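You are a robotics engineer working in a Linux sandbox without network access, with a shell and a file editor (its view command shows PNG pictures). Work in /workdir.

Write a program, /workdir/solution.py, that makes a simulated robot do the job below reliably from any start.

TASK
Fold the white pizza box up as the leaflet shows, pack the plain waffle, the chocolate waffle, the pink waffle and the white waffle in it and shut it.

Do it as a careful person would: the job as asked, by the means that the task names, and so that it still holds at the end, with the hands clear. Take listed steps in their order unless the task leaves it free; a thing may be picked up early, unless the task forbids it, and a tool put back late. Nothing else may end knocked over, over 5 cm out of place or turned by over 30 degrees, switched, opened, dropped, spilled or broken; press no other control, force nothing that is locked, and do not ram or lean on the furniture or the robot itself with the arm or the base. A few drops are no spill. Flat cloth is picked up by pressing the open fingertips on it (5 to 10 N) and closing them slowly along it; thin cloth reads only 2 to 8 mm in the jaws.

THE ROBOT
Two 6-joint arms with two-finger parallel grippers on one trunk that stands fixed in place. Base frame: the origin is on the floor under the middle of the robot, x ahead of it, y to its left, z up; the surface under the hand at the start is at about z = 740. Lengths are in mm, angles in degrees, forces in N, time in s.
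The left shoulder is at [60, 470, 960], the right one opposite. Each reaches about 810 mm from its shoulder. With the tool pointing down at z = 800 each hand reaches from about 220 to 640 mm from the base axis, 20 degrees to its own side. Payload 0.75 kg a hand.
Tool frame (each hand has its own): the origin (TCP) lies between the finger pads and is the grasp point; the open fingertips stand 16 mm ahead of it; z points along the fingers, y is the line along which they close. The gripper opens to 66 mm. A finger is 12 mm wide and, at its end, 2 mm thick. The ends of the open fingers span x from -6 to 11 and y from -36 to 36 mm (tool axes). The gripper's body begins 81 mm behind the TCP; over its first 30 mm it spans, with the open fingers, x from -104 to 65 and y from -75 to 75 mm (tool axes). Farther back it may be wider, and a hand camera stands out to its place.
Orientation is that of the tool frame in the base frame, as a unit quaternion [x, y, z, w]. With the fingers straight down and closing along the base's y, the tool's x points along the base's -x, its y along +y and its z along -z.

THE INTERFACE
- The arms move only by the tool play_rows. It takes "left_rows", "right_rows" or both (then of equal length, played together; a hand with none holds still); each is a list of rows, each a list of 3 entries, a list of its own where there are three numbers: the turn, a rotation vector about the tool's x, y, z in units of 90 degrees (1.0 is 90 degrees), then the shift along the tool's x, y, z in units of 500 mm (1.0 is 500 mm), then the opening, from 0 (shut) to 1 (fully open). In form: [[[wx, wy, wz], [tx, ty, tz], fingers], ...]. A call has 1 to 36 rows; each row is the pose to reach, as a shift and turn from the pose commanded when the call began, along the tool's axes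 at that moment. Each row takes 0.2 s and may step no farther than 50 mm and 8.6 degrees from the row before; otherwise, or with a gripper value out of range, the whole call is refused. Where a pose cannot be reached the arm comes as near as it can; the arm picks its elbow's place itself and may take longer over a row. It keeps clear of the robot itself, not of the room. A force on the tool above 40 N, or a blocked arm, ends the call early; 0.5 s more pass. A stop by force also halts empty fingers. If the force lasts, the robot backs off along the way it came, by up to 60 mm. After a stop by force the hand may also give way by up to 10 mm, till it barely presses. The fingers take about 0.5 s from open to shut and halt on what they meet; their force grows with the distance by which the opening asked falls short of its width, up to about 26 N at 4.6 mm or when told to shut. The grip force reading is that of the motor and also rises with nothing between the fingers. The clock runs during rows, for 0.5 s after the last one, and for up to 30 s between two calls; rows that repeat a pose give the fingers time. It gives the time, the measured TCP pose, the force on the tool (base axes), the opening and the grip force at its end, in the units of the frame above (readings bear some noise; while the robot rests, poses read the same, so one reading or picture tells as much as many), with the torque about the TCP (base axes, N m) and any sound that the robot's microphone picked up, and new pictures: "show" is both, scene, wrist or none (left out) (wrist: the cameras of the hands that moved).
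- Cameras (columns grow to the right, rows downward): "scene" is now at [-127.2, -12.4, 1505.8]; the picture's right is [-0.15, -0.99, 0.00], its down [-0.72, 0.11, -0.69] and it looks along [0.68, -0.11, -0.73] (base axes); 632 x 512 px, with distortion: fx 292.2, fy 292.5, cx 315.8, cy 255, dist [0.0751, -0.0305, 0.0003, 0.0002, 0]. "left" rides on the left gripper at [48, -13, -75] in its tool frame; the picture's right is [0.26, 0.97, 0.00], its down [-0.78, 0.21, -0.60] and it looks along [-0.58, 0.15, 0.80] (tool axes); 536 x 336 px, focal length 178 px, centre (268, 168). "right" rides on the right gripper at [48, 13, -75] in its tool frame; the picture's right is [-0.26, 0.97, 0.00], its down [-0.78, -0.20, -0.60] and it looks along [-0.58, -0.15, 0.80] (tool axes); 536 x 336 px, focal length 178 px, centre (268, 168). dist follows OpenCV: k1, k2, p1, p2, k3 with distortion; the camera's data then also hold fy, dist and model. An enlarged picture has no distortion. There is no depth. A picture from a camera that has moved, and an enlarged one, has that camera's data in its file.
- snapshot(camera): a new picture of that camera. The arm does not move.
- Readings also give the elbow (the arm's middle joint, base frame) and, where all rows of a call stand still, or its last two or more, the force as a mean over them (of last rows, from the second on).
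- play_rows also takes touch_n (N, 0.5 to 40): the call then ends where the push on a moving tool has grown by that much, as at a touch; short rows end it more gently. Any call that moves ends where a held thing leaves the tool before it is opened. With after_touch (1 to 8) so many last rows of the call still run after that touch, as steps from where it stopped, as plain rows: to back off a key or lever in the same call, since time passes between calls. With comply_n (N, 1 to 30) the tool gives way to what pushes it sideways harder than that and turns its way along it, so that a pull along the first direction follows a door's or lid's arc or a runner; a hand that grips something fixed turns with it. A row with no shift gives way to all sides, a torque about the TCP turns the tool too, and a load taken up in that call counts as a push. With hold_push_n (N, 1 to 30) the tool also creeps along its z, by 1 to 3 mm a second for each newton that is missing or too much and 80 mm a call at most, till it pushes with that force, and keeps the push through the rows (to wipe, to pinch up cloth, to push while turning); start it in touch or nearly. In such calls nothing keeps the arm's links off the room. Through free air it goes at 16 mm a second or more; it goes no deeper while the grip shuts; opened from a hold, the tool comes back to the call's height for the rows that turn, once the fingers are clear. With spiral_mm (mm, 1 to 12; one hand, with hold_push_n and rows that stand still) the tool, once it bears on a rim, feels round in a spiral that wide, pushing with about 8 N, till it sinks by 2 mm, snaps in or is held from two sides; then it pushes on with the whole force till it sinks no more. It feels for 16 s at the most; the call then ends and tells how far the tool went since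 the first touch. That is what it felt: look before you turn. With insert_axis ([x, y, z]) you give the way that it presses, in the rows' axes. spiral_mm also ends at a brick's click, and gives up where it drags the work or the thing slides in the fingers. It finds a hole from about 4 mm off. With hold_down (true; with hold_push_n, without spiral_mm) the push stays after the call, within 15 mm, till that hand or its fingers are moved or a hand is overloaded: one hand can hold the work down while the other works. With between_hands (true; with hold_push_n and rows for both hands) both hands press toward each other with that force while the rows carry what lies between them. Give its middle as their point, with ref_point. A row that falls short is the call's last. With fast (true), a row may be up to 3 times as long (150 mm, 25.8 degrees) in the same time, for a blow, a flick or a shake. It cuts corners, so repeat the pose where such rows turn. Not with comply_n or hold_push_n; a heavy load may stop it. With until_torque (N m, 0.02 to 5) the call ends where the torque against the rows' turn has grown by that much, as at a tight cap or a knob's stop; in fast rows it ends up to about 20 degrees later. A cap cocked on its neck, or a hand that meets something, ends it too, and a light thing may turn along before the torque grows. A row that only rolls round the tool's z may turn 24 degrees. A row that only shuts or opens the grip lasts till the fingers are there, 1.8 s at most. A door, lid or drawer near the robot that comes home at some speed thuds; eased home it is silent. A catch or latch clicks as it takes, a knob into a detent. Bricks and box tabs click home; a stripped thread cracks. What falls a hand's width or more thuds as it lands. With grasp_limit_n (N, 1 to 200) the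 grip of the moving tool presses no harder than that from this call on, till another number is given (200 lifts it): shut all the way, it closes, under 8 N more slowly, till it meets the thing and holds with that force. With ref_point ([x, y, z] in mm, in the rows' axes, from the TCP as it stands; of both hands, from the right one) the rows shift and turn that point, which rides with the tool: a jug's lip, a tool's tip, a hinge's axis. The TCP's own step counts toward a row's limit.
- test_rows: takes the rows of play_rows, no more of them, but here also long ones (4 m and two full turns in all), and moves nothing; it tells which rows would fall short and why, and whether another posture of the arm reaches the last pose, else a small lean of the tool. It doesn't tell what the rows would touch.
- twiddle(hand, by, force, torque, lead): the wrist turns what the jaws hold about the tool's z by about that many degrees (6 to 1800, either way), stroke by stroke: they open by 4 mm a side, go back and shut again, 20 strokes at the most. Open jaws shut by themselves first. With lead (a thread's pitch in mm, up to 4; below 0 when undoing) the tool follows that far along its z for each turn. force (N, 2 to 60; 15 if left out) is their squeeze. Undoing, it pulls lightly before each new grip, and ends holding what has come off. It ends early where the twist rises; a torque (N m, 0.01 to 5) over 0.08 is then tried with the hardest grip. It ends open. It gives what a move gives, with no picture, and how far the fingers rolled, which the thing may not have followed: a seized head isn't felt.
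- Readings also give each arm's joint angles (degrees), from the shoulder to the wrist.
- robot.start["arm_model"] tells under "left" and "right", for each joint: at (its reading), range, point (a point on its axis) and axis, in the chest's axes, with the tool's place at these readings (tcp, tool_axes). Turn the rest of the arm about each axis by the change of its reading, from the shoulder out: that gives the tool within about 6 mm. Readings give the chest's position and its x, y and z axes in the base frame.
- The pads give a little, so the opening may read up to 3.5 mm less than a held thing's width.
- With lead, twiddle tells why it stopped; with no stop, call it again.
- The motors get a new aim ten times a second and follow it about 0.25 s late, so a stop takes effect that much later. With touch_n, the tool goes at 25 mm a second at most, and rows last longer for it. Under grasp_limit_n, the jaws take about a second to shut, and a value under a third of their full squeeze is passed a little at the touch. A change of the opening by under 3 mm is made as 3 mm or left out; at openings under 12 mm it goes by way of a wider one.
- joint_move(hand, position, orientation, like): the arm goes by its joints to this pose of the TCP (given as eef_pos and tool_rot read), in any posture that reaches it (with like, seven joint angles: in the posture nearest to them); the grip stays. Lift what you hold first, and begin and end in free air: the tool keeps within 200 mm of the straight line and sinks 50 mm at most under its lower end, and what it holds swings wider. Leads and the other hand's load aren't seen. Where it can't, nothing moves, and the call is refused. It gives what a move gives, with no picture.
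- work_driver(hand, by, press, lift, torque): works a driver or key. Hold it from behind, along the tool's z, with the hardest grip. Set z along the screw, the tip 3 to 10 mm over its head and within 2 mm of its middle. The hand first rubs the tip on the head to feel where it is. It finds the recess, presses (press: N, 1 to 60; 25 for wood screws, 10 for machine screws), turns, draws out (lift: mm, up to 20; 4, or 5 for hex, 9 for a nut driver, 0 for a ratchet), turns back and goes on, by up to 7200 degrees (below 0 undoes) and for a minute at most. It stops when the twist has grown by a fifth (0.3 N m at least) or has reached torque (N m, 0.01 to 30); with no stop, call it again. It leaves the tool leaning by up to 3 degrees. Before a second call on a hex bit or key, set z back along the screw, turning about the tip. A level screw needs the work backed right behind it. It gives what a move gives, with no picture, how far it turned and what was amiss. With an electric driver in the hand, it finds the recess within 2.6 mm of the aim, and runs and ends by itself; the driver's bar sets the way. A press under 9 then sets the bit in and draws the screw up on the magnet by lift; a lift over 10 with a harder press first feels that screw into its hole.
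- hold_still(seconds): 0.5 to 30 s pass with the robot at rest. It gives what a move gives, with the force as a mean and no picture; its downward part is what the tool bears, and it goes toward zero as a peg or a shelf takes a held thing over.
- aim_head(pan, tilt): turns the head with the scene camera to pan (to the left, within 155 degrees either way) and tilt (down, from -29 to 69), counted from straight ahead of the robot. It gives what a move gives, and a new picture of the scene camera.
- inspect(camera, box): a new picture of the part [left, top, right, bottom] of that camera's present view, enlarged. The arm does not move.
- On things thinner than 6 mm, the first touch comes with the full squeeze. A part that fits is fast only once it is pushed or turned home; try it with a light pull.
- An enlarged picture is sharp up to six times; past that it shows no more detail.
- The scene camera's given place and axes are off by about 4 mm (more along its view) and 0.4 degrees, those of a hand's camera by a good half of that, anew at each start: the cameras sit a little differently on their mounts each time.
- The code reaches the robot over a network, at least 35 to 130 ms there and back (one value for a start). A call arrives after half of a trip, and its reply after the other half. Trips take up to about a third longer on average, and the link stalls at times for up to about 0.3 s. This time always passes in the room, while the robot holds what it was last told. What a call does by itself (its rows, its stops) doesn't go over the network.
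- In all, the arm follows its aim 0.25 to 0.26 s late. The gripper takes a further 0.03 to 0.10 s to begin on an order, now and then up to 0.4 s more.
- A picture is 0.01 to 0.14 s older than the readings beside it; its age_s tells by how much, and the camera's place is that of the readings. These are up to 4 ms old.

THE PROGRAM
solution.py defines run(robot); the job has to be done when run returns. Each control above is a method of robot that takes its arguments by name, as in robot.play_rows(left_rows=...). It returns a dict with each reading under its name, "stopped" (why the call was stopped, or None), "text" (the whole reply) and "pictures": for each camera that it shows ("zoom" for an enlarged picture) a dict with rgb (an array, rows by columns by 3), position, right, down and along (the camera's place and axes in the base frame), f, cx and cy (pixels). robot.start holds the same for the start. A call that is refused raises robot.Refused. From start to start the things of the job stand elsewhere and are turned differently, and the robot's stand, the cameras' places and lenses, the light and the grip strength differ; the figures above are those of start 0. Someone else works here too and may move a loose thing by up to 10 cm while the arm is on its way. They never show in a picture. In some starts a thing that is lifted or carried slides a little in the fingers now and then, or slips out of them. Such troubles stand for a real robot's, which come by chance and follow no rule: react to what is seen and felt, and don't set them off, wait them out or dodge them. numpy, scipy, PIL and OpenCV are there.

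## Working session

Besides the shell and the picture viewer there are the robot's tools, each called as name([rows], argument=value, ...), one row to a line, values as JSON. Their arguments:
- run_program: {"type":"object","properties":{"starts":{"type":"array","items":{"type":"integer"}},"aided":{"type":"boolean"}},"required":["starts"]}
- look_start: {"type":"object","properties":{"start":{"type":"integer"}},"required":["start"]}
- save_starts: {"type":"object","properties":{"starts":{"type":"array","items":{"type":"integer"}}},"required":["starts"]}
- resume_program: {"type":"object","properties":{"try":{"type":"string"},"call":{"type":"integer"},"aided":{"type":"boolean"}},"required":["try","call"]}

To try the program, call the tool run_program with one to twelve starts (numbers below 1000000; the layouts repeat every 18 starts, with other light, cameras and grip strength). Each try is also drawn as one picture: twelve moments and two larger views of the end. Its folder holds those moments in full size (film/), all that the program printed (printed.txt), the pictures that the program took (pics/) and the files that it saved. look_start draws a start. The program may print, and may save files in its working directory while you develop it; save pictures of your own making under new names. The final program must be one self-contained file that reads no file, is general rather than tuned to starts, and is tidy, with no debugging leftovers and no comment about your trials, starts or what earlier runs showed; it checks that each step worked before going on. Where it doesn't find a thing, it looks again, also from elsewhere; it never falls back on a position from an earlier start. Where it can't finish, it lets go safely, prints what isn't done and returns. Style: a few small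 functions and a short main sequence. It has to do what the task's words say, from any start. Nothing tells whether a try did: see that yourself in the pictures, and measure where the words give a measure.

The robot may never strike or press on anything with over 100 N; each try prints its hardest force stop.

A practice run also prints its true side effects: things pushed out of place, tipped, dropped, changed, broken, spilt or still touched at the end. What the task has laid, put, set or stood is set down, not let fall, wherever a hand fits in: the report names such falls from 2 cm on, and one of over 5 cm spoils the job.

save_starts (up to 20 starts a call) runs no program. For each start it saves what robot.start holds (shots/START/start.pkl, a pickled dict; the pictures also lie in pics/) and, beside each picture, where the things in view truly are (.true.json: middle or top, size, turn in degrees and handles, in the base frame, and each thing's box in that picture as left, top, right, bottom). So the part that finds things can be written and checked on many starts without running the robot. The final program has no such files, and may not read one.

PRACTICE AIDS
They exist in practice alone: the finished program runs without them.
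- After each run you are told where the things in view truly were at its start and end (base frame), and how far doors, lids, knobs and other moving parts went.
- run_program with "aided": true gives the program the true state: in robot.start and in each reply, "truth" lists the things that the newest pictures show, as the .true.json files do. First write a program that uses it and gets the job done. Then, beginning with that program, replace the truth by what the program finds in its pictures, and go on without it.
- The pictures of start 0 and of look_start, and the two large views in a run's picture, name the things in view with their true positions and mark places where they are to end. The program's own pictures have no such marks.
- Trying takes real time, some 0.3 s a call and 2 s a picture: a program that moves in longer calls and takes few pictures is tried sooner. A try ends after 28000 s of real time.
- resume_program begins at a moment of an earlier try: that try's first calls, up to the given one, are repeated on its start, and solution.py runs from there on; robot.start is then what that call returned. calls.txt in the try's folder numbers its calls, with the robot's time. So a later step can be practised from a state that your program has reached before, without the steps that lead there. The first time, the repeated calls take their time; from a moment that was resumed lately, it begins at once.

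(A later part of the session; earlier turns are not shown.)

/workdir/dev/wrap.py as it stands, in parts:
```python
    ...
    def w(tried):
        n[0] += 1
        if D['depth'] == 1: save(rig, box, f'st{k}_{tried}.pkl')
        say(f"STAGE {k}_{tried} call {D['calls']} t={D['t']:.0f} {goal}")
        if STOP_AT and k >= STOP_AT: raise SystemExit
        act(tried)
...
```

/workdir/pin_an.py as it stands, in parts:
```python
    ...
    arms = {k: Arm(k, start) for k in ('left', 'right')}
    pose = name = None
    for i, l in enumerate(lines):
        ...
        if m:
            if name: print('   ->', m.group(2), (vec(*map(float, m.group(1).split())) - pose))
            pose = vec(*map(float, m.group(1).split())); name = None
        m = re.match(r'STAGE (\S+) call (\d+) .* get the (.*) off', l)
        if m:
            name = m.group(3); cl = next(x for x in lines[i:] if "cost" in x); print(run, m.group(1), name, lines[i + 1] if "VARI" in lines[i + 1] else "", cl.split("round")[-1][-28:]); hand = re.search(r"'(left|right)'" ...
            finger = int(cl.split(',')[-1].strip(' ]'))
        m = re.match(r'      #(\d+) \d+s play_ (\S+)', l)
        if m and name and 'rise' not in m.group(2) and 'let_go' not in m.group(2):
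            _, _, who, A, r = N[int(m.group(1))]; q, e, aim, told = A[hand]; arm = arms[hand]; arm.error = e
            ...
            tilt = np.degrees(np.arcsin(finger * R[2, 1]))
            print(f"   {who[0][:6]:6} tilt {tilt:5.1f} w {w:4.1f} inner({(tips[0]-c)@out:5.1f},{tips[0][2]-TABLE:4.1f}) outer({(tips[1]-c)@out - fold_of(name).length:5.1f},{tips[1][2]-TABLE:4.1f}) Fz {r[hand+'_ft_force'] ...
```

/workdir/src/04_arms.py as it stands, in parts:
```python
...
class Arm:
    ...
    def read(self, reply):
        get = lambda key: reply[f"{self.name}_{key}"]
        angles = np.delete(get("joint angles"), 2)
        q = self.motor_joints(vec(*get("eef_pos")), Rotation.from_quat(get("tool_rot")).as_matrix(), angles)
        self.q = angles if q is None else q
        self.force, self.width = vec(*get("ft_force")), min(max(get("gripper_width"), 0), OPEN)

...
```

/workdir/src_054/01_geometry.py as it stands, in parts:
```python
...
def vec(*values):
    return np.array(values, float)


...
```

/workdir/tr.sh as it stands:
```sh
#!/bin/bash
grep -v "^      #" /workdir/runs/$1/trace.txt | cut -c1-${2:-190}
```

```bash
cd /workdir && sed -i 's/cl = next(x for x in lines\[i:\] if "cost" in x)/cl = next(x for x in lines[i:] if "cost pinch" in x)/' pin_an.py && python3 - <<'EOF'
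s=open('/workdir/pin_an.py').read()
# keep the pinch's name across the nested tow
s=s.replace("""            if name: print('   ->', m.group(2), (vec(*map(float, m.group(1).split())) - pose))
            pose = vec(*map(float, m.group(1).split())); name = None""","""            if name and did: print('   ->', [x for x in m.group(2).split() if x.startswith(''.join(w[0] for w in name.split()) + '=') or x.startswith(name + '=')], (vec(*map(float, m.group(1).split())) - pose)); name = None
            pose = vec(*map(float, m.group(1).split())); did = False""")
s=s.replace("pose = name = None","pose = name = None; did = False")
s=s.replace("if m and name and 'rise' not in m.group(2) and 'let_go' not in m.group(2):","if m and name and 'pinch_up' in m.group(2) and 'rise' not in m.group(2) and 'let_go' not in m.group(2):\n            did = True")
s=s.replace("""            print(f"   {who[0][:6]:6}""","""            if who[0] == 'pinch_up' and (r[hand+'_ft_force'][2] > 8) or who[0] == 'press' and lines[i + 1].split()[3].startswith('pinch'): print(f"   {who[0][:6]:6}""")
open('/workdir/pin_an.py','w').write(s)
EOF
python3 pin_an.py 055_start2 055_start0 2>&1 | cut -c1-110 | head -130
```

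```text
055_start2 1_0 right side  _up act 0 ['left', 0, 0, -1]
   press  tilt  -2.5 w 65.9 inner( -8.7, 1.2) outer(  6.6,-1.6) Fz  27 T -0.99 g 0
   pinch_ tilt  -2.2 w 65.9 inner( -8.6, 1.1) outer(  6.8,-1.4) Fz  23 T -0.86 g 0
   pinch_ tilt  -2.3 w 57.3 inner( -6.6, 1.3) outer(  0.2,-0.9) Fz  26 T -0.89 g 11
   -> ['rs=11'] [-1.   2.  -0.2]
055_start2 1_1 right side  _up act 0 ['left', 0, 0, -1]
   press  tilt  -2.7 w 65.9 inner( -8.9, 1.5) outer(  6.4,-1.6) Fz  26 T -1.03 g 0
   pinch_ tilt  -2.6 w 65.9 inner( -8.9, 1.6) outer(  6.5,-1.4) Fz  23 T -0.91 g 0
   pinch_ tilt  -2.6 w 56.4 inner( -6.6, 1.2) outer( -0.7,-1.4) Fz  26 T -0.87 g 11
   pinch_ tilt  46.4 w 45.4 inner( -1.7, 2.4) outer(-20.9,35.3) Fz  19 T -0.23 g 12
   -> ['rs=26'] [ 6.6  0.3 -0.5]
055_start2 3_0 left side  p act 15 ['left', -55, 0, 1]
   press  tilt  -2.4 w 65.0 inner(-10.2, 1.6) outer(  4.3,-1.2) Fz  25 T -0.95 g 0
   pinch_ tilt  -2.1 w 64.5 inner(-10.2, 1.6) outer(  3.7,-0.7) Fz  25 T -0.86 g 0
   pinch_ tilt  -2.4 w 59.1 inner(-10.4, 1.6) outer( -1.9,-0.8) Fz  26 T -0.75 g 11
   -> [] [-10.9  -1.9   2.6]
055_start2 3_1 left side  p act 10 ['left', -30, 0, 1]
   press  tilt  -2.7 w 65.7 inner(-10.7, 1.9) outer(  4.4,-1.2) Fz  27 T  1.00 g 0
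   pinch_ tilt  -2.5 w 65.0 inner(-11.1, 1.9) outer(  3.3,-1.0) Fz  27 T -0.94 g 0
   pinch_ tilt  -2.8 w 59.6 inner(-10.1, 1.8) outer( -1.1,-1.1) Fz  27 T -0.79 g 12
   -> [] [-6.4 -1.2  1.5]
055_start2 3_2 left side  p act 16 ['left', -55, 0, 1]
   press  tilt  -2.3 w 65.0 inner(-11.0, 1.6) outer(  3.4,-1.1) Fz  24 T -0.62 g 0
   pinch_ tilt  -1.9 w 65.0 inner(-10.7, 1.7) outer(  3.7,-0.5) Fz  28 T -1.00 g 0
   pinch_ tilt  -2.3 w 59.9 inner(-10.8, 1.5) outer( -1.4,-0.9) Fz  29 T -1.07 g 12
   -> [] [-7.3 -1.5  1.8]
055_start2 3_3 left side  p act 12 ['left', -55, 0, 1]
   press  tilt  -2.6 w 65.8 inner(-12.0, 1.7) outer(  3.2,-1.2) Fz  27 T -0.42 g 0
   pinch_ tilt  -2.2 w 65.0 inner(-12.0, 1.6) outer(  2.4,-0.9) Fz  29 T -1.13 g 0
   pinch_ tilt  -2.4 w 59.9 inner(-12.2, 1.6) outer( -2.9,-0.9) Fz  31 T -1.10 g 11
   -> [] [-10.2  -0.9   2.2]
055_start2 3_4 left side  p act 16 ['left', -55, 0, 1]
   press  tilt  -2.6 w 65.9 inner( -9.6, 1.6) outer(  5.8,-1.3) Fz  23 T  0.83 g 0
   pinch_ tilt  -2.5 w 64.8 inner( -9.9, 1.7) outer(  4.3,-1.1) Fz  27 T -1.00 g 0
   pinch_ tilt  -2.8 w 58.8 inner( -9.7, 1.6) outer( -1.5,-1.3) Fz  27 T -0.15 g 12
   -> [] [-12.6  -2.6   3. ]
055_start2 3_5 left side  p act 10 ['left', -30, 0, 1]
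   press  tilt  -2.1 w 65.2 inner(-10.3, 1.9) outer(  4.3,-0.6) Fz  26 T -0.81 g 0
   pinch_ tilt  -2.1 w 65.0 inner(-10.4, 1.9) outer(  4.1,-0.4) Fz  26 T -0.95 g 0
   pinch_ tilt  -1.9 w 59.1 inner(-10.3, 1.6) outer( -1.7,-0.4) Fz  26 T -0.72 g 12
   -> [] [-12.7  -3.4   3. ]
055_start2 3_6 left side  p act 16 ['left', -55, 0, 1]
   press  tilt  -2.3 w 64.5 inner( -8.8, 1.6) outer(  5.1,-1.0) Fz  26 T -0.82 g 0
   pinch_ tilt  -2.2 w 64.3 inner( -9.6, 1.7) outer(  4.2,-0.7) Fz  25 T -0.85 g 0
   pinch_ tilt  -2.5 w 58.1 inner( -9.6, 1.6) outer( -2.1,-1.0) Fz  28 T -0.97 g 12
   -> [] [-8.7 -1.   1.9]
055_start2 3_7 left side  p act 11 ['left', -30, 0, 1]
   press  tilt  -2.6 w 65.9 inner(-10.5, 1.8) outer(  4.8,-1.2) Fz  26 T  0.15 g 0
   pinch_ tilt  -2.6 w 64.7 inner(-10.6, 1.5) outer(  3.5,-1.3) Fz  27 T -0.90 g 0
   pinch_ tilt  -2.7 w 59.4 inner(-10.0, 1.6) outer( -1.2,-1.2) Fz  27 T -0.25 g 12
   -> [] [-13.9  -3.7   3.3]
055_start2 3_8 left side  p act 16 ['left', -55, 0, 1]
   press  tilt  -2.1 w 65.0 inner(-10.7, 1.7) outer(  3.7,-0.7) Fz  27 T -0.77 g 0
   pinch_ tilt  -1.9 w 64.5 inner(-10.7, 1.8) outer(  3.3,-0.3) Fz  28 T -0.91 g 0
   pinch_ tilt  -2.2 w 59.6 inner(-11.0, 1.5) outer( -2.0,-0.8) Fz  28 T -0.92 g 11
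   -> [] [-9.5 -2.   2.1]
055_start2 3_9 left side  p act 12 ['left', -30, 0, 1]
   press  tilt  -2.3 w 65.1 inner(-10.2, 1.7) outer(  4.4,-0.9) Fz  28 T -0.80 g 0
   pinch_ tilt  -2.2 w 65.0 inner(-11.0, 1.8) outer(  3.4,-0.7) Fz  27 T -0.93 g 0
   pinch_ tilt  -2.6 w 58.7 inner(-10.8, 1.8) outer( -2.7,-0.9) Fz  28 T -0.91 g 12
   -> [] [-12.8  -1.8   2.7]
055_start2 3_10 left side  p act 16 ['left', -55, 0, 1]
   press  tilt  -2.7 w 65.9 inner(-10.1, 1.7) outer(  5.2,-1.4) Fz  29 T -0.35 g 1
   pinch_ tilt  -2.5 w 64.3 inner(-10.1, 1.9) outer(  3.7,-0.9) Fz  29 T -1.05 g 0
   pinch_ tilt  -2.7 w 58.5 inner( -9.9, 1.6) outer( -2.0,-1.2) Fz  31 T -1.05 g 12
   -> [] [-11.5  -2.5   2.8]
055_start2 3_11 left side  p act 10 ['left', -30, 0, 1]
   press  tilt  -2.4 w 65.0 inner(-10.9, 2.0) outer(  3.5,-0.7) Fz  26 T -0.71 g 0
   pinch_ tilt  -1.9 w 65.0 inner(-10.9, 1.8) outer(  3.6,-0.4) Fz  29 T -1.05 g 0
   pinch_ tilt  -2.2 w 58.9 inner(-11.0, 1.5) outer( -2.7,-0.8) Fz  30 T -1.07 g 12
   -> [] [-10.2  -1.3   2.3]
055_start0 1_0 right side  _up act 0 ['left', 0, 0, -1]
   press  tilt  -2.5 w 66.1 inner( -9.3, 1.6) outer(  6.2,-1.3) Fz  26 T -0.93 g 0
   pinch_ tilt  -2.5 w 66.1 inner( -9.3, 1.5) outer(  6.2,-1.3) Fz  25 T -0.98 g 0
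   pinch_ tilt  -2.2 w 58.7 inner( -7.6, 1.7) outer(  0.6,-0.6) Fz  30 T -1.02 g 13
   -> ['rs=18'] [ 3.8  1.2 -0.6]
055_start0 3_0 left side  p act 15 ['left', -55, 0, 1]
   press  tilt  -2.5 w 65.3 inner(-10.2, 1.6) outer(  4.5,-1.3) Fz  28 T -0.11 g 0
   pinch_ tilt  -1.9 w 64.4 inner(-10.4, 1.6) outer(  3.4,-0.6) Fz  24 T -0.89 g 0
   pinch_ tilt  -2.3 w 59.6 inner(-10.4, 1.5) outer( -1.4,-0.9) Fz  25 T -0.35 g 12
   -> [] [-10.6  -2.3   2.5]
055_start0 3_1 left side  p act 10 ['left', -30, 0, 1]
   press  tilt  -2.3 w 66.1 inner( -9.8, 1.7) outer(  5.7,-0.9) Fz  26 T -0.10 g 0
   pinch_ tilt  -2.3 w 64.6 inner(-11.1, 1.5) outer(  2.9,-1.1) Fz  24 T -0.78 g 0
   pinch_ tilt  -2.6 w 59.0 inner(-10.8, 1.5) outer( -2.4,-1.2) Fz  26 T -0.34 g 12
   -> [] [-15.2  -0.6   2.6]
055_start0 3_2 left side  p act 16 ['left', -55, 0, 1]
   press  tilt  -2.2 w 64.6 inner( -9.3, 1.6) outer(  4.7,-0.9) Fz  24 T -0.51 g 0
   pinch_ tilt  -1.8 w 64.3 inner( -9.5, 1.6) outer(  4.3,-0.4) Fz  25 T -0.84 g 0
   pinch_ tilt  -2.3 w 57.4 inner( -9.2, 1.6) outer( -2.4,-0.7) Fz  26 T -0.69 g 12
   -> [] [-14.6  -2.6   3. ]
055_start0 3_3 left side  p act 16 ['left', -55, 0, 1]
   press  tilt  -2.4 w 65.3 inner( -9.9, 1.7) outer(  4.8,-1.0) Fz  28 T -0.96 g 0
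   pinch_ tilt  -2.2 w 64.6 inner(-10.1, 1.9) outer(  4.0,-0.6) Fz  25 T -0.95 g 0
   pinch_ tilt  -2.4 w 58.7 inner(-10.1, 1.9) outer( -2.0,-0.6) Fz  27 T -0.71 g 13
   -> [] [-14.4  -3.4   3.4]
055_start0 3_4 left side  p act 15 ['left', -55, 0, 1]
   press  tilt  -2.3 w 66.1 inner( -8.0, 1.6) outer(  7.6,-1.1) Fz  26 T  0.45 g 0
   pinch_ tilt  -2.3 w 65.0 inner( -8.2, 1.6) outer(  6.2,-1.1) Fz  25 T -0.72 g 0
   pinch_ tilt  -2.6 w 56.5 inner( -7.1, 1.6) outer( -1.2,-1.0) Fz  29 T -0.94 g 12
   -> [] [-13.6  -2.6   3.1]
055_start0 3_5 left side  p act 16 ['left', -55, 0, 1]
   press  tilt  -1.9 w 64.6 inner( -9.5, 2.0) outer(  4.5,-0.1) Fz  25 T -0.56 g 0
   pinch_ tilt  -1.7 w 64.6 inner( -9.6, 2.0) outer(  4.5, 0.1) Fz  28 T -1.05 g 0
   pinch_ tilt  -2.1 w 58.0 inner( -9.7, 1.6) outer( -2.2,-0.5) Fz  30 T -0.95 g 12
   -> ['ls=6'] [-19.2  -4.5   4. ]
055_start0 3_6 left side  p act 16 ['left', -55, 0, 1]
   press  tilt  -2.3 w 65.2 inner( -9.4, 1.7) outer(  5.2,-1.0) Fz  26 T -0.90 g 0
   pinch_ tilt  -1.9 w 64.4 inner( -9.4, 1.6) outer(  4.4,-0.6) Fz  24 T -0.87 g 0
   pinch_ tilt  -2.3 w 58.0 inner( -9.5, 1.8) outer( -2.1,-0.5) Fz  25 T -0.73 g 12
   pinch_ tilt  44.9 w 45.7 inner(-11.6, 2.9) outer(-29.8,35.2) Fz  19 T -0.51 g 12
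   -> ['ls=18'] [-11.6  -1.    2.7]
055_start0 9_0 liner  h_up act 0 ['left', 0, 0, 1]
   press  tilt  -2.5 w 65.3 inner(-10.6, 1.6) outer(  6.6,-1.3) Fz  27 T -1.03 g 2
   pinch_ tilt  -2.4 w 65.2 inner(-10.7, 1.5) outer(  6.4,-1.2) Fz  27 T -1.06 g 1
   pinch_ tilt  -2.4 w 58.3 inner(-10.1, 1.8) outer(  0.1,-0.7) Fz  25 T -0.91 g 12
   pinch_ tilt  45.6 w 49.7 inner( -5.8, 1.4) outer(-19.0,36.9) Fz  19 T -0.36 g 12
   -> ['liner=17'] [-1.5 -5.5  0.1]
```

```bash
cd /workdir && for s in 16 0 13 3; do echo "=== $s"; ./tr.sh 055_start$s 190 | awk '/get the liner/{f=1} f' | grep -v "cost easiest tow" | head -62; done
```

```text
=== 16
STAGE 9_0 call 321 t=622 get the liner off the table
STAGE 10_0 call 321 t=622 move the box
  LOOK #330 0.93 [419.5 121.8 180.2] rs=89 rfe=90 rbe=90 ls=88 lfe=87 lbe=85 | off [5.5 0.8 0.2] 
    cost pinch_up act 0 ['left', 0, 0, 1]
  LOOK #343 0.94 [417.9 120.7 180.3] liner=12 rs=89 rfe=90 rbe=90 ls=88 lfe=86 lbe=85 | off [5.9 0.7 0.3] 
STAGE 9_1 call 343 t=666 get the liner off the table
    cost pinch_up act 0 ['left', 0, 0, 1]
  LOOK #356 0.93 [416.  110.9 180.5] liner=22 rs=88 rfe=90 rbe=89 ls=88 lfe=86 lbe=85 | off [6.  0.9 0.5] 
STAGE 10_0 call 356 t=694 lock the front wall
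    cost easiest roll_over 0 ['left', 0, -1]
    cost roll_over act 12 ['.']
  TROUBLE Trouble the front wall has not rolled over @ act>roll_over
  LOOK #393 0.92 [415.3 109.3 180.4] front=43 ledge=-15 liner=76 rs=88 rfe=90 rbe=89 ls=88 lfe=86 lbe=85 | off [6.3 1.3 0.4] 
STAGE 10_1 call 393 t=754 lock the front wall
    cost easiest roll_over 0 ['left', 0, -1]
    cost roll_over act 12 ['.']
  TROUBLE Trouble the front wall has not rolled over @ act>roll_over
   STOP #421 ['rise', 'let_go'] stopped in row 1 (left hand): the held thing left the tool; the commanded pose is now the measured one
  LOOK #428 0.88 [410.1 100.7 180.4] front=7 ledge=45 liner=44 rs=88 rfe=90 rbe=90 ls=88 lfe=86 lbe=85 | off [ 6.1  0.7 -0.6] 
STAGE 10_2 call 428 t=809 lock the front wall
STAGE 15_0 call 428 t=809 move the box
  LOOK #437 0.86 [419.2 118.8 179.8] ledge=47 liner=46 rs=88 rfe=90 rbe=89 ls=88 lfe=86 lbe=85 | off [ 6.2  0.8 -0.2] 
    cost easiest roll_over 0 ['left', 0, -1]
    cost roll_over act 12 ['.']
   STOP #456 ['carry', 'roll_over'] stopped in row 3 (left hand): the force on the tool passed its limit at 40 N (the readings are from after the 
  TROUBLE Trouble stopped in row 3 (left hand): the force on the tool passed its limit at 40 N (the readings are from after the stop); the @ act>roll_over>carry>play>check
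  LOOK #468 0.45 [417.7 135.4 180. ] ledge=10 liner=35 rs=88 rfe=102 rbe=101 ls=88 lfe=73 lbe=96 | off [  6.7 -10.6   0. ] 
  LOOK #470 wide 0.87 [418.5 147.1 180. ] liner=23 rs=88 rfe=90 rbe=88 ls=90 lfe=86 lbe=85 | off [7.5 1.1 0. ] 
  LOOK #471 0.83 [417.7 146.9 180.1] liner=17 rs=88 rfe=90 rbe=89 ls=88 lfe=86 lbe=85 | off [6.7 0.9 0.1] 
STAGE 10_3 call 471 t=881 lock the front wall
STAGE 17_0 call 471 t=881 move the box
  LOOK #480 0.87 [420.2 120.5 180.3] liner=36 rs=88 rfe=90 rbe=89 ls=88 lfe=86 lbe=84 | off [6.2 0.5 0.3] 
    cost easiest roll_over 0 ['left', 0, -1]
    cost roll_over act 12 ['.']
  TROUBLE Trouble the front wall has not rolled over @ act>roll_over
  LOOK #515 0.85 [420.  120.  180.2] ledge=26 liner=46 rs=88 rfe=90 rbe=89 ls=88 lfe=86 lbe=84 | off [6.  1.  0.2] 
STAGE 10_4 call 515 t=962 lock the front wall
    cost easiest roll_over 0 ['left', 0, -1]
    cost roll_over act 12 ['.']
  TROUBLE Trouble the front wall has not rolled over @ act>roll_over
  LOOK #551 0.86 [419.4 118.6 180.1] ledge=26 liner=46 rs=88 rfe=90 rbe=89 ls=89 lfe=86 lbe=84 | off [6.4 0.6 0.1] 
  TROUBLE Trouble could not lock the front wall @ fold_tray>lock_front>achieve>achieve
END t=1019 calls=551 retries=['get the right side off the table x2', 'get the left side off the table x5', 'get the liner off the table x2', 'lock the front wall x5']
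=== 0
STAGE 9_0 call 372 t=687 get the liner off the table
STAGE 10_0 call 372 t=687 move the box
  LOOK #381 0.93 [420.4 127.8 180.1] rs=88 rfe=91 rbe=88 ls=90 lfe=86 lbe=87 | off [-1.6  1.8  0.1] 
    cost pinch_up act 0 ['left', 0, 0, 1]
  LOOK #394 0.89 [418.9 122.3 180.2] liner=17 rs=88 rfe=91 rbe=88 ls=90 lfe=86 lbe=87 | off [-1.1  2.3  0.2] 
STAGE 10_0 call 394 t=729 lock the front wall
    cost easiest roll_over 0 ['left', 0, -1]
    cost roll_over act 12 ['.']
    cost click_tabs act 38 ['.']
   TEXT #444 ['park', 'look'] heard: thud
  LOOK #446 0.16 [400.2 105.  177.6] front=53 ledge=11 liner=39 rs=75 rfe=100 rbe=96 ls=89 lfe=83 lbe=72 | off [  83.2 -208.    -3.4] liner=-25 ledge=-43 rfe=12
  LOOK #448 wide 0.25 [353.4 260.2 181.2] liner=26 rs=79 rfe=91 rbe=82 ls=91 lfe=89 lbe=81 | off [ 36.4 -52.8   0.2] liner=-38 ledge=-54 front=-52
  LOOK #449 0.13 [353.  258.9 181.5] front=27 ledge=22 liner=69 rs=82 rfe=91 rbe=82 ls=93 lfe=79 lbe=82 | off [ 36.  -54.1   0.5] liner=4 ledge=-32 front=-25
  LOOK #451 wide 0.22 [341.9 260.6 181.2] front=18 ledge=29 liner=72 rs=99 rfe=82 rbe=82 ls=77 lfe=86 lbe=77 | off [ 24.9 -52.4   0.2] liner=8 ledge=-25 rfe=-6 front=-34
  LOOK #452 0.16 [341.9 258.  181.5] liner=28 rs=98 rfe=82 rbe=82 ls=76 lfe=83 lbe=65 | off [ 24.9 -55.    0.5] liner=-37 ledge=-54 rfe=-6 front=-52
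  LOOK #454 wide 0.23 [347.3 260.9 181.1] liner=27 rs=85 rfe=91 rbe=82 ls=85 lfe=83 lbe=74 | off [ 30.3 -52.1   0.1] liner=-37 ledge=-54 front=-52
  LOOK #455 0.21 [343.6 260.3 181.2] liner=29 rs=91 rfe=88 rbe=82 ls=81 lfe=81 lbe=71 | off [ 26.6 -52.7   0.2] liner=-35 ledge=-54 front=-52
  TROUBLE Trouble the box cannot be made out @ fold_tray>lock_front>achieve>achieve>look
END t=833 calls=455 retries=['get the left side off the table x7']
=== 13
STAGE 9_0 call 353 t=649 get the liner off the table
STAGE 10_0 call 353 t=649 move the box
  LOOK #362 0.84 [421.8 123.  180.3] rs=88 rfe=87 rbe=93 ls=91 lfe=86 lbe=88 | off [-4.2 -5.   0.3] 
    cost pinch_up act 0 ['left', 0, 0, 1]
  LOOK #374 0.85 [419.7 117.9 180.6] liner=16 rs=88 rfe=87 rbe=92 ls=90 lfe=87 lbe=87 | off [-4.3 -4.1  0.6] 
STAGE 10_0 call 374 t=688 lock the front wall
    cost easiest roll_over 0 ['left', 0, -1]
    cost roll_over act 13 ['.']
    cost click_tabs act 39 ['.']
  LOOK #425 0.82 [417.1 117.7 178.6] front=88 ledge=63 liner=115 rs=87 rfe=83 rbe=93 ls=91 lfe=82 lbe=88 | off [-2.9 -5.3  0.6] 
STAGE 10_1 call 425 t=764 lock the front wall
    cost easiest roll_over 0 ['left', 0, -1]
    cost roll_over act 11 ['.']
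   STOP #433 ['come_down', 'roll_over'] stopped in row 12 (left hand): the force on the tool passed its limit at 49 N (the readings are from after the
  TROUBLE Trouble stopped in row 12 (left hand): the force on the tool passed its limit at 49 N (the readings are from after the stop); th @ act>roll_over>come_down>move>play>check
  LOOK #444 0.80 [418.3 114.3 177.7] front=88 ledge=57 liner=121 rs=87 rfe=80 rbe=93 ls=91 lfe=78 lbe=89 | off [-3.7 -5.7  0.7] 
STAGE 10_2 call 444 t=795 lock the front wall
    cost easiest roll_over 0 ['left', 0, -1]
    cost roll_over act 11 ['.']
   STOP #452 ['come_down', 'roll_over'] stopped in row 3 (left hand): the force on the tool passed its limit at 45 N (the readings are from after the 
  TROUBLE Trouble stopped in row 3 (left hand): the force on the tool passed its limit at 45 N (the readings are from after the stop); the @ act>roll_over>come_down>move>play>check
   TEXT #454 ['let_go', 'let_go'] heard: click, click
  LOOK #463 0.81 [417.9 109.6 177.8] front=88 ledge=60 liner=118 rs=87 rfe=79 rbe=93 ls=90 lfe=82 lbe=88 | off [-3.1 -5.4  0.8] 
STAGE 11_0 call 463 t=826 get the right wing off the table
STAGE 12_0 call 463 t=826 move the box
  LOOK #472 0.83 [436.9 117.7 179.2] front=88 ledge=51 liner=126 rs=88 rfe=79 rbe=93 ls=91 lfe=81 lbe=89 | off [-3.1 -6.3  0.2] 
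    cost pinch_up act 6 ['right', 0, -5, 1]
  LOOK #485 0.85 [443.3 117.5 180. ] front=87 ledge=50 liner=127 rs=88 rfe=79 rbe=93 rw=24 ls=91 lfe=81 lbe=89 | off [-3.7 -5.5 -0. ] 
STAGE 12_0 call 485 t=868 get the left wing off the table
STAGE 13_0 call 485 t=868 move the box
  LOOK #494 0.86 [387.6 123.7 180.8] front=87 ledge=49 liner=128 rs=89 rfe=82 rbe=94 rw=24 ls=90 lfe=82 lbe=89 | off [-4.4 -6.3  0.8] ledge=-31
    cost pinch_up act 31 ['right', 15, 5, -1]
  LOOK #506 0.82 [385.4 123.  179.2] front=87 ledge=49 liner=128 rs=89 rfe=82 rbe=93 rw=24 ls=90 lfe=82 lbe=89 lw=5 | off [-4.6 -6.   0.2] ledge=-31
STAGE 12_1 call 506 t=911 get the left wing off the table
    cost pinch_up act 23 ['right', 15, 10, -1]
  LOOK #519 0.81 [376.9 121.4 176.5] front=88 ledge=48 liner=129 rs=89 rfe=81 rbe=93 rw=24 ls=90 lfe=81 lbe=88 lw=16 | off [-4.1 -6.6  0.5] ledge=-32
STAGE 13_0 call 519 t=939 get the flap off the table
    cost pinch_up act 4 ['right', 15, 0, 1]
  LOOK #532 0.80 [375.2 128.  176.4] front=88 ledge=48 liner=129 flap=22 rs=89 rfe=81 rbe=93 rw=33 ls=90 lfe=81 lbe=88 lw=16 | off [-3.8 -6.   0.4] ledge=-32
STAGE 14_0 call 532 t=968 raise the back wall
    cost easiest swing_up 0 [0, -1]
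    cost easiest from_behind 4 [0, 90]
  LOOK #551 0.88 [375.6 129.2 176.8] front=90 ledge=47 liner=129 back=34 flap=22 rs=89 rfe=84 rbe=91 rw=24 ls=90 lfe=83 lbe=88 lw=16 | off [-4.4 -4.8  0.8] ledge=-32
STAGE 15_0 call 551 t=1008 fold the right wing
STAGE 16_0 call 551 t=1008 move the box
  LOOK #560 0.89 [436.4 117.  179.1] front=90 ledge=46 liner=130 back=33 flap=21 rs=88 rfe=84 rbe=91 rw=24 ls=91 lfe=80 lbe=87 lw=16 | off [-3.6 -4.   0.1] 
    cost sweep act 17 ['left', '.', '.']
  LOOK #584 0.32 [443.1 115.8 179.8] front=90 ledge=43 liner=129 back=30 flap=18 rs=91 rfe=84 rbe=97 rw=43 ls=89 lfe=81 lbe=84 lw=16 | off [ 6.1 -6.2  0.8] rfe=-5
  LOOK #586 wide 0.38 [478.1 116.9 179.5] front=91 ledge=46 liner=125 back=27 lid=-2 flap=31 rs=68 rfe=87 rbe=96 ls=94 lfe=84 lbe=77 lw=24 | off [41.1 -5.1  0.5] 
  LOOK #587 0.35 [478.  116.4 179.7] front=91 ledge=52 liner=129 back=27 lid=-2 flap=32 rs=53 rfe=89 rbe=96 rw=4 ls=92 lfe=81 lbe=77 lw=25 | off [41.  -5.6  0.7] 
  LOOK #589 wide 0.38 [456.6 116.8 179.7] front=91 ledge=49 liner=130 back=26 flap=23 rs=88 rfe=82 rbe=93 rw=26 ls=99 lfe=78 lbe=75 lw=14 | off [19.6 -5.2  0.7] rfe=-8
  LOOK #590 0.33 [452.5 117.4 179.6] front=92 ledge=47 liner=131 back=27 flap=21 rs=89 rfe=83 rbe=91 rw=36 ls=95 lfe=81 lbe=78 lw=17 | off [15.5 -4.6  0.6] rfe=-7
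  LOOK #592 wide 0.30 [423.5 117.6 179.9] front=92 ledge=51 liner=130 back=30 lid=4 flap=15 rs=91 rfe=83 rbe=75 rw=30 ls=72 lfe=86 lbe=76 lw=16 | off [-13.5  -4.4   0.9] rfe=-7
  LOOK #593 0.31 [422.6 118.1 179.8] front=93 ledge=49 liner=132 back=31 lid=2 flap=14 rs=88 rfe=84 rbe=73 rw=31 ls=55 lfe=90 lbe=75 lw=16 | off [-14.4  -3.9   0.8] rfe=-5
  TROUBLE Trouble the box cannot be made out @ fold_lid>fold_in>achieve>achieve>look
END t=1091 calls=593 retries=['get the left side off the table x6', 'fold the right front ear x2', 'lock the front wall x3', 'get the left wing off the table x2']
=== 3
STAGE 9_0 call 298 t=555 get the liner off the table
    cost pinch_up act 0 ['left', 0, 0, 1]
  LOOK #311 0.91 [433.9 119.7 180.2] liner=15 rs=77 rfe=89 rbe=89 ls=89 lfe=88 lbe=87 | off [ 0.9 -0.3  0.2] 
STAGE 10_0 call 311 t=582 lock the front wall
STAGE 12_0 call 311 t=582 square the sides
  LOOK #320 0.92 [433.7 119.5 180.2] liner=15 rs=88 rfe=90 rbe=89 ls=89 lfe=88 lbe=87 | off [ 0.7 -0.5  0.2] 
    cost easiest roll_over 0 ['left', 0, -1]
    cost roll_over act 13 ['.']
    cost click_tabs act 40 ['.']
   TEXT #353 ['click_tabs', 'act'] heard: click, click
  LOOK #360 0.89 [430.  122.3 179. ] front=89 ledge=79 liner=100 rs=87 rfe=80 rbe=90 ls=91 lfe=79 lbe=87 | off [ 1.  -0.7  0. ] 
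STAGE 11_0 call 360 t=661 get the right wing off the table
    cost pinch_up act 3 ['right', 0, 0, 1]
  LOOK #373 0.87 [435.1 121.6 180.3] front=89 ledge=79 liner=100 rs=87 rfe=80 rbe=90 rw=21 ls=91 lfe=79 lbe=88 | off [ 1.1 -0.4  0.3] 
STAGE 12_0 call 373 t=690 get the left wing off the table
STAGE 13_0 call 373 t=690 move the box
  LOOK #382 0.84 [386.8 131.5 180.6] front=89 ledge=44 liner=132 rs=88 rfe=80 rbe=90 rw=22 ls=90 lfe=79 lbe=87 | off [ 0.8 -0.5 -0.4] 
    cost pinch_up act 30 ['right', 15, 10, -1]
  LOOK #394 0.84 [383.8 130.8 178.4] front=89 ledge=43 liner=132 rs=88 rfe=84 rbe=90 rw=22 ls=91 lfe=79 lbe=87 lw=9 | off [ 0.8 -1.2  0.4] 
STAGE 12_1 call 394 t=735 get the left wing off the table
    cost pinch_up act 20 ['right', 15, 10, -1]
  LOOK #406 0.86 [383.8 130.6 175.2] front=89 ledge=43 liner=131 rs=88 rfe=84 rbe=89 rw=22 ls=90 lfe=79 lbe=87 lw=22 | off [ 0.8 -0.4  0.2] 
STAGE 13_0 call 406 t=762 get the flap off the table
    cost pinch_up act 6 ['right', 15, 0, 1]
  LOOK #419 0.91 [384.2 136.2 174.6] front=90 ledge=43 liner=131 flap=19 rs=88 rfe=84 rbe=90 rw=21 ls=91 lfe=79 lbe=87 lw=21 | off [ 0.2 -0.8  0.6] 
STAGE 14_0 call 419 t=792 raise the back wall
    cost easiest swing_up 0 [0, -1]
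    cost easiest from_behind 4 [0, 90]
  LOOK #438 0.86 [384.7 137.5 175. ] front=90 ledge=44 liner=128 back=33 flap=21 rs=88 rfe=85 rbe=88 rw=20 ls=90 lfe=80 lbe=87 lw=22 | off [0.7 0.5 0. ] 
STAGE 15_0 call 438 t=834 fold the right wing
STAGE 16_0 call 438 t=834 move the box
  LOOK #447 0.92 [434.7 125.4 180.3] front=90 ledge=47 liner=127 back=33 flap=23 rs=88 rfe=84 rbe=90 rw=22 ls=90 lfe=80 lbe=87 lw=23 | off [-0.3 -0.6  0.3] 
    cost sweep act 17 ['left', '.', '.']
  LOOK #471 0.29 [424.6 119.6 181.2] front=88 ledge=43 liner=127 back=34 lid=-2 flap=26 rs=88 rfe=82 rbe=77 rw=24 ls=91 lfe=78 lbe=100 lw=19 | off [-7.4 -5.4  0.2] rfe=-7
  LOOK #473 wide 0.34 [423.  122.1 181.1] front=90 ledge=43 liner=127 back=30 flap=25 rs=95 rfe=94 rbe=97 rw=31 ls=81 lfe=83 lbe=78 lw=21 | off [-9.  -2.9  0.1] 
  LOOK #474 0.30 [421.9 121.9 181.2] front=91 ledge=41 liner=127 back=31 flap=24 rs=98 rfe=79 rbe=96 rw=31 ls=72 lfe=85 lbe=78 lw=34 | off [-10.1  -3.1   0.2] rfe=-10
  LOOK #476 wide 0.36 [426.6 119.7 181. ] front=88 ledge=52 liner=127 back=29 flap=27 rs=91 rfe=93 rbe=98 rw=29 ls=80 lfe=81 lbe=80 lw=23 | off [-5.4 -5.3 -0. ] 
  LOOK #477 0.30 [423.7 118.7 181.2] front=88 ledge=51 liner=128 back=30 flap=26 rs=96 rfe=91 rbe=98 rw=30 ls=78 lfe=81 lbe=81 lw=34 | off [-8.3 -6.3  0.2] 
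  LOOK #479 wide 0.32 [423.2 123.4 181.4] front=91 ledge=47 liner=134 back=33 flap=23 rs=93 rfe=85 rbe=74 rw=24 ls=78 lfe=85 lbe=78 lw=22 | off [-8.8 -1.6  0.4] 
  LOOK #480 0.29 [421.8 122.8 181.3] front=91 ledge=46 liner=135 back=33 flap=23 rs=94 rfe=85 rbe=75 rw=26 ls=72 lfe=86 lbe=79 lw=35 | off [-10.2  -2.2   0.3] rfe=-5
  TROUBLE Trouble the box cannot be made out @ fold_lid>fold_in>achieve>achieve>look
END t=920 calls=480 retries=['get the left side off the table x4', 'get the left wing off the table x2']
```

```bash
cd /workdir && ls runs/055_start3/pics | tail -14; ls runs/055_start3/film | head -20
```

```text
526_zoom.json
526_zoom.png
527_scene.json
527_scene.png
528_zoom.json
528_zoom.png
529_zoom.json
529_zoom.png
530_scene.json
530_scene.png
531_zoom.json
531_zoom.png
532_zoom.json
532_zoom.png
00_0s.png
01_35s.png
02_79s.png
03_130s.png
04_187s.png
05_261s.png
06_362s.png
07_502s.png
08_688s.png
09_807s.png
10_903s.png
11_927s.png
```

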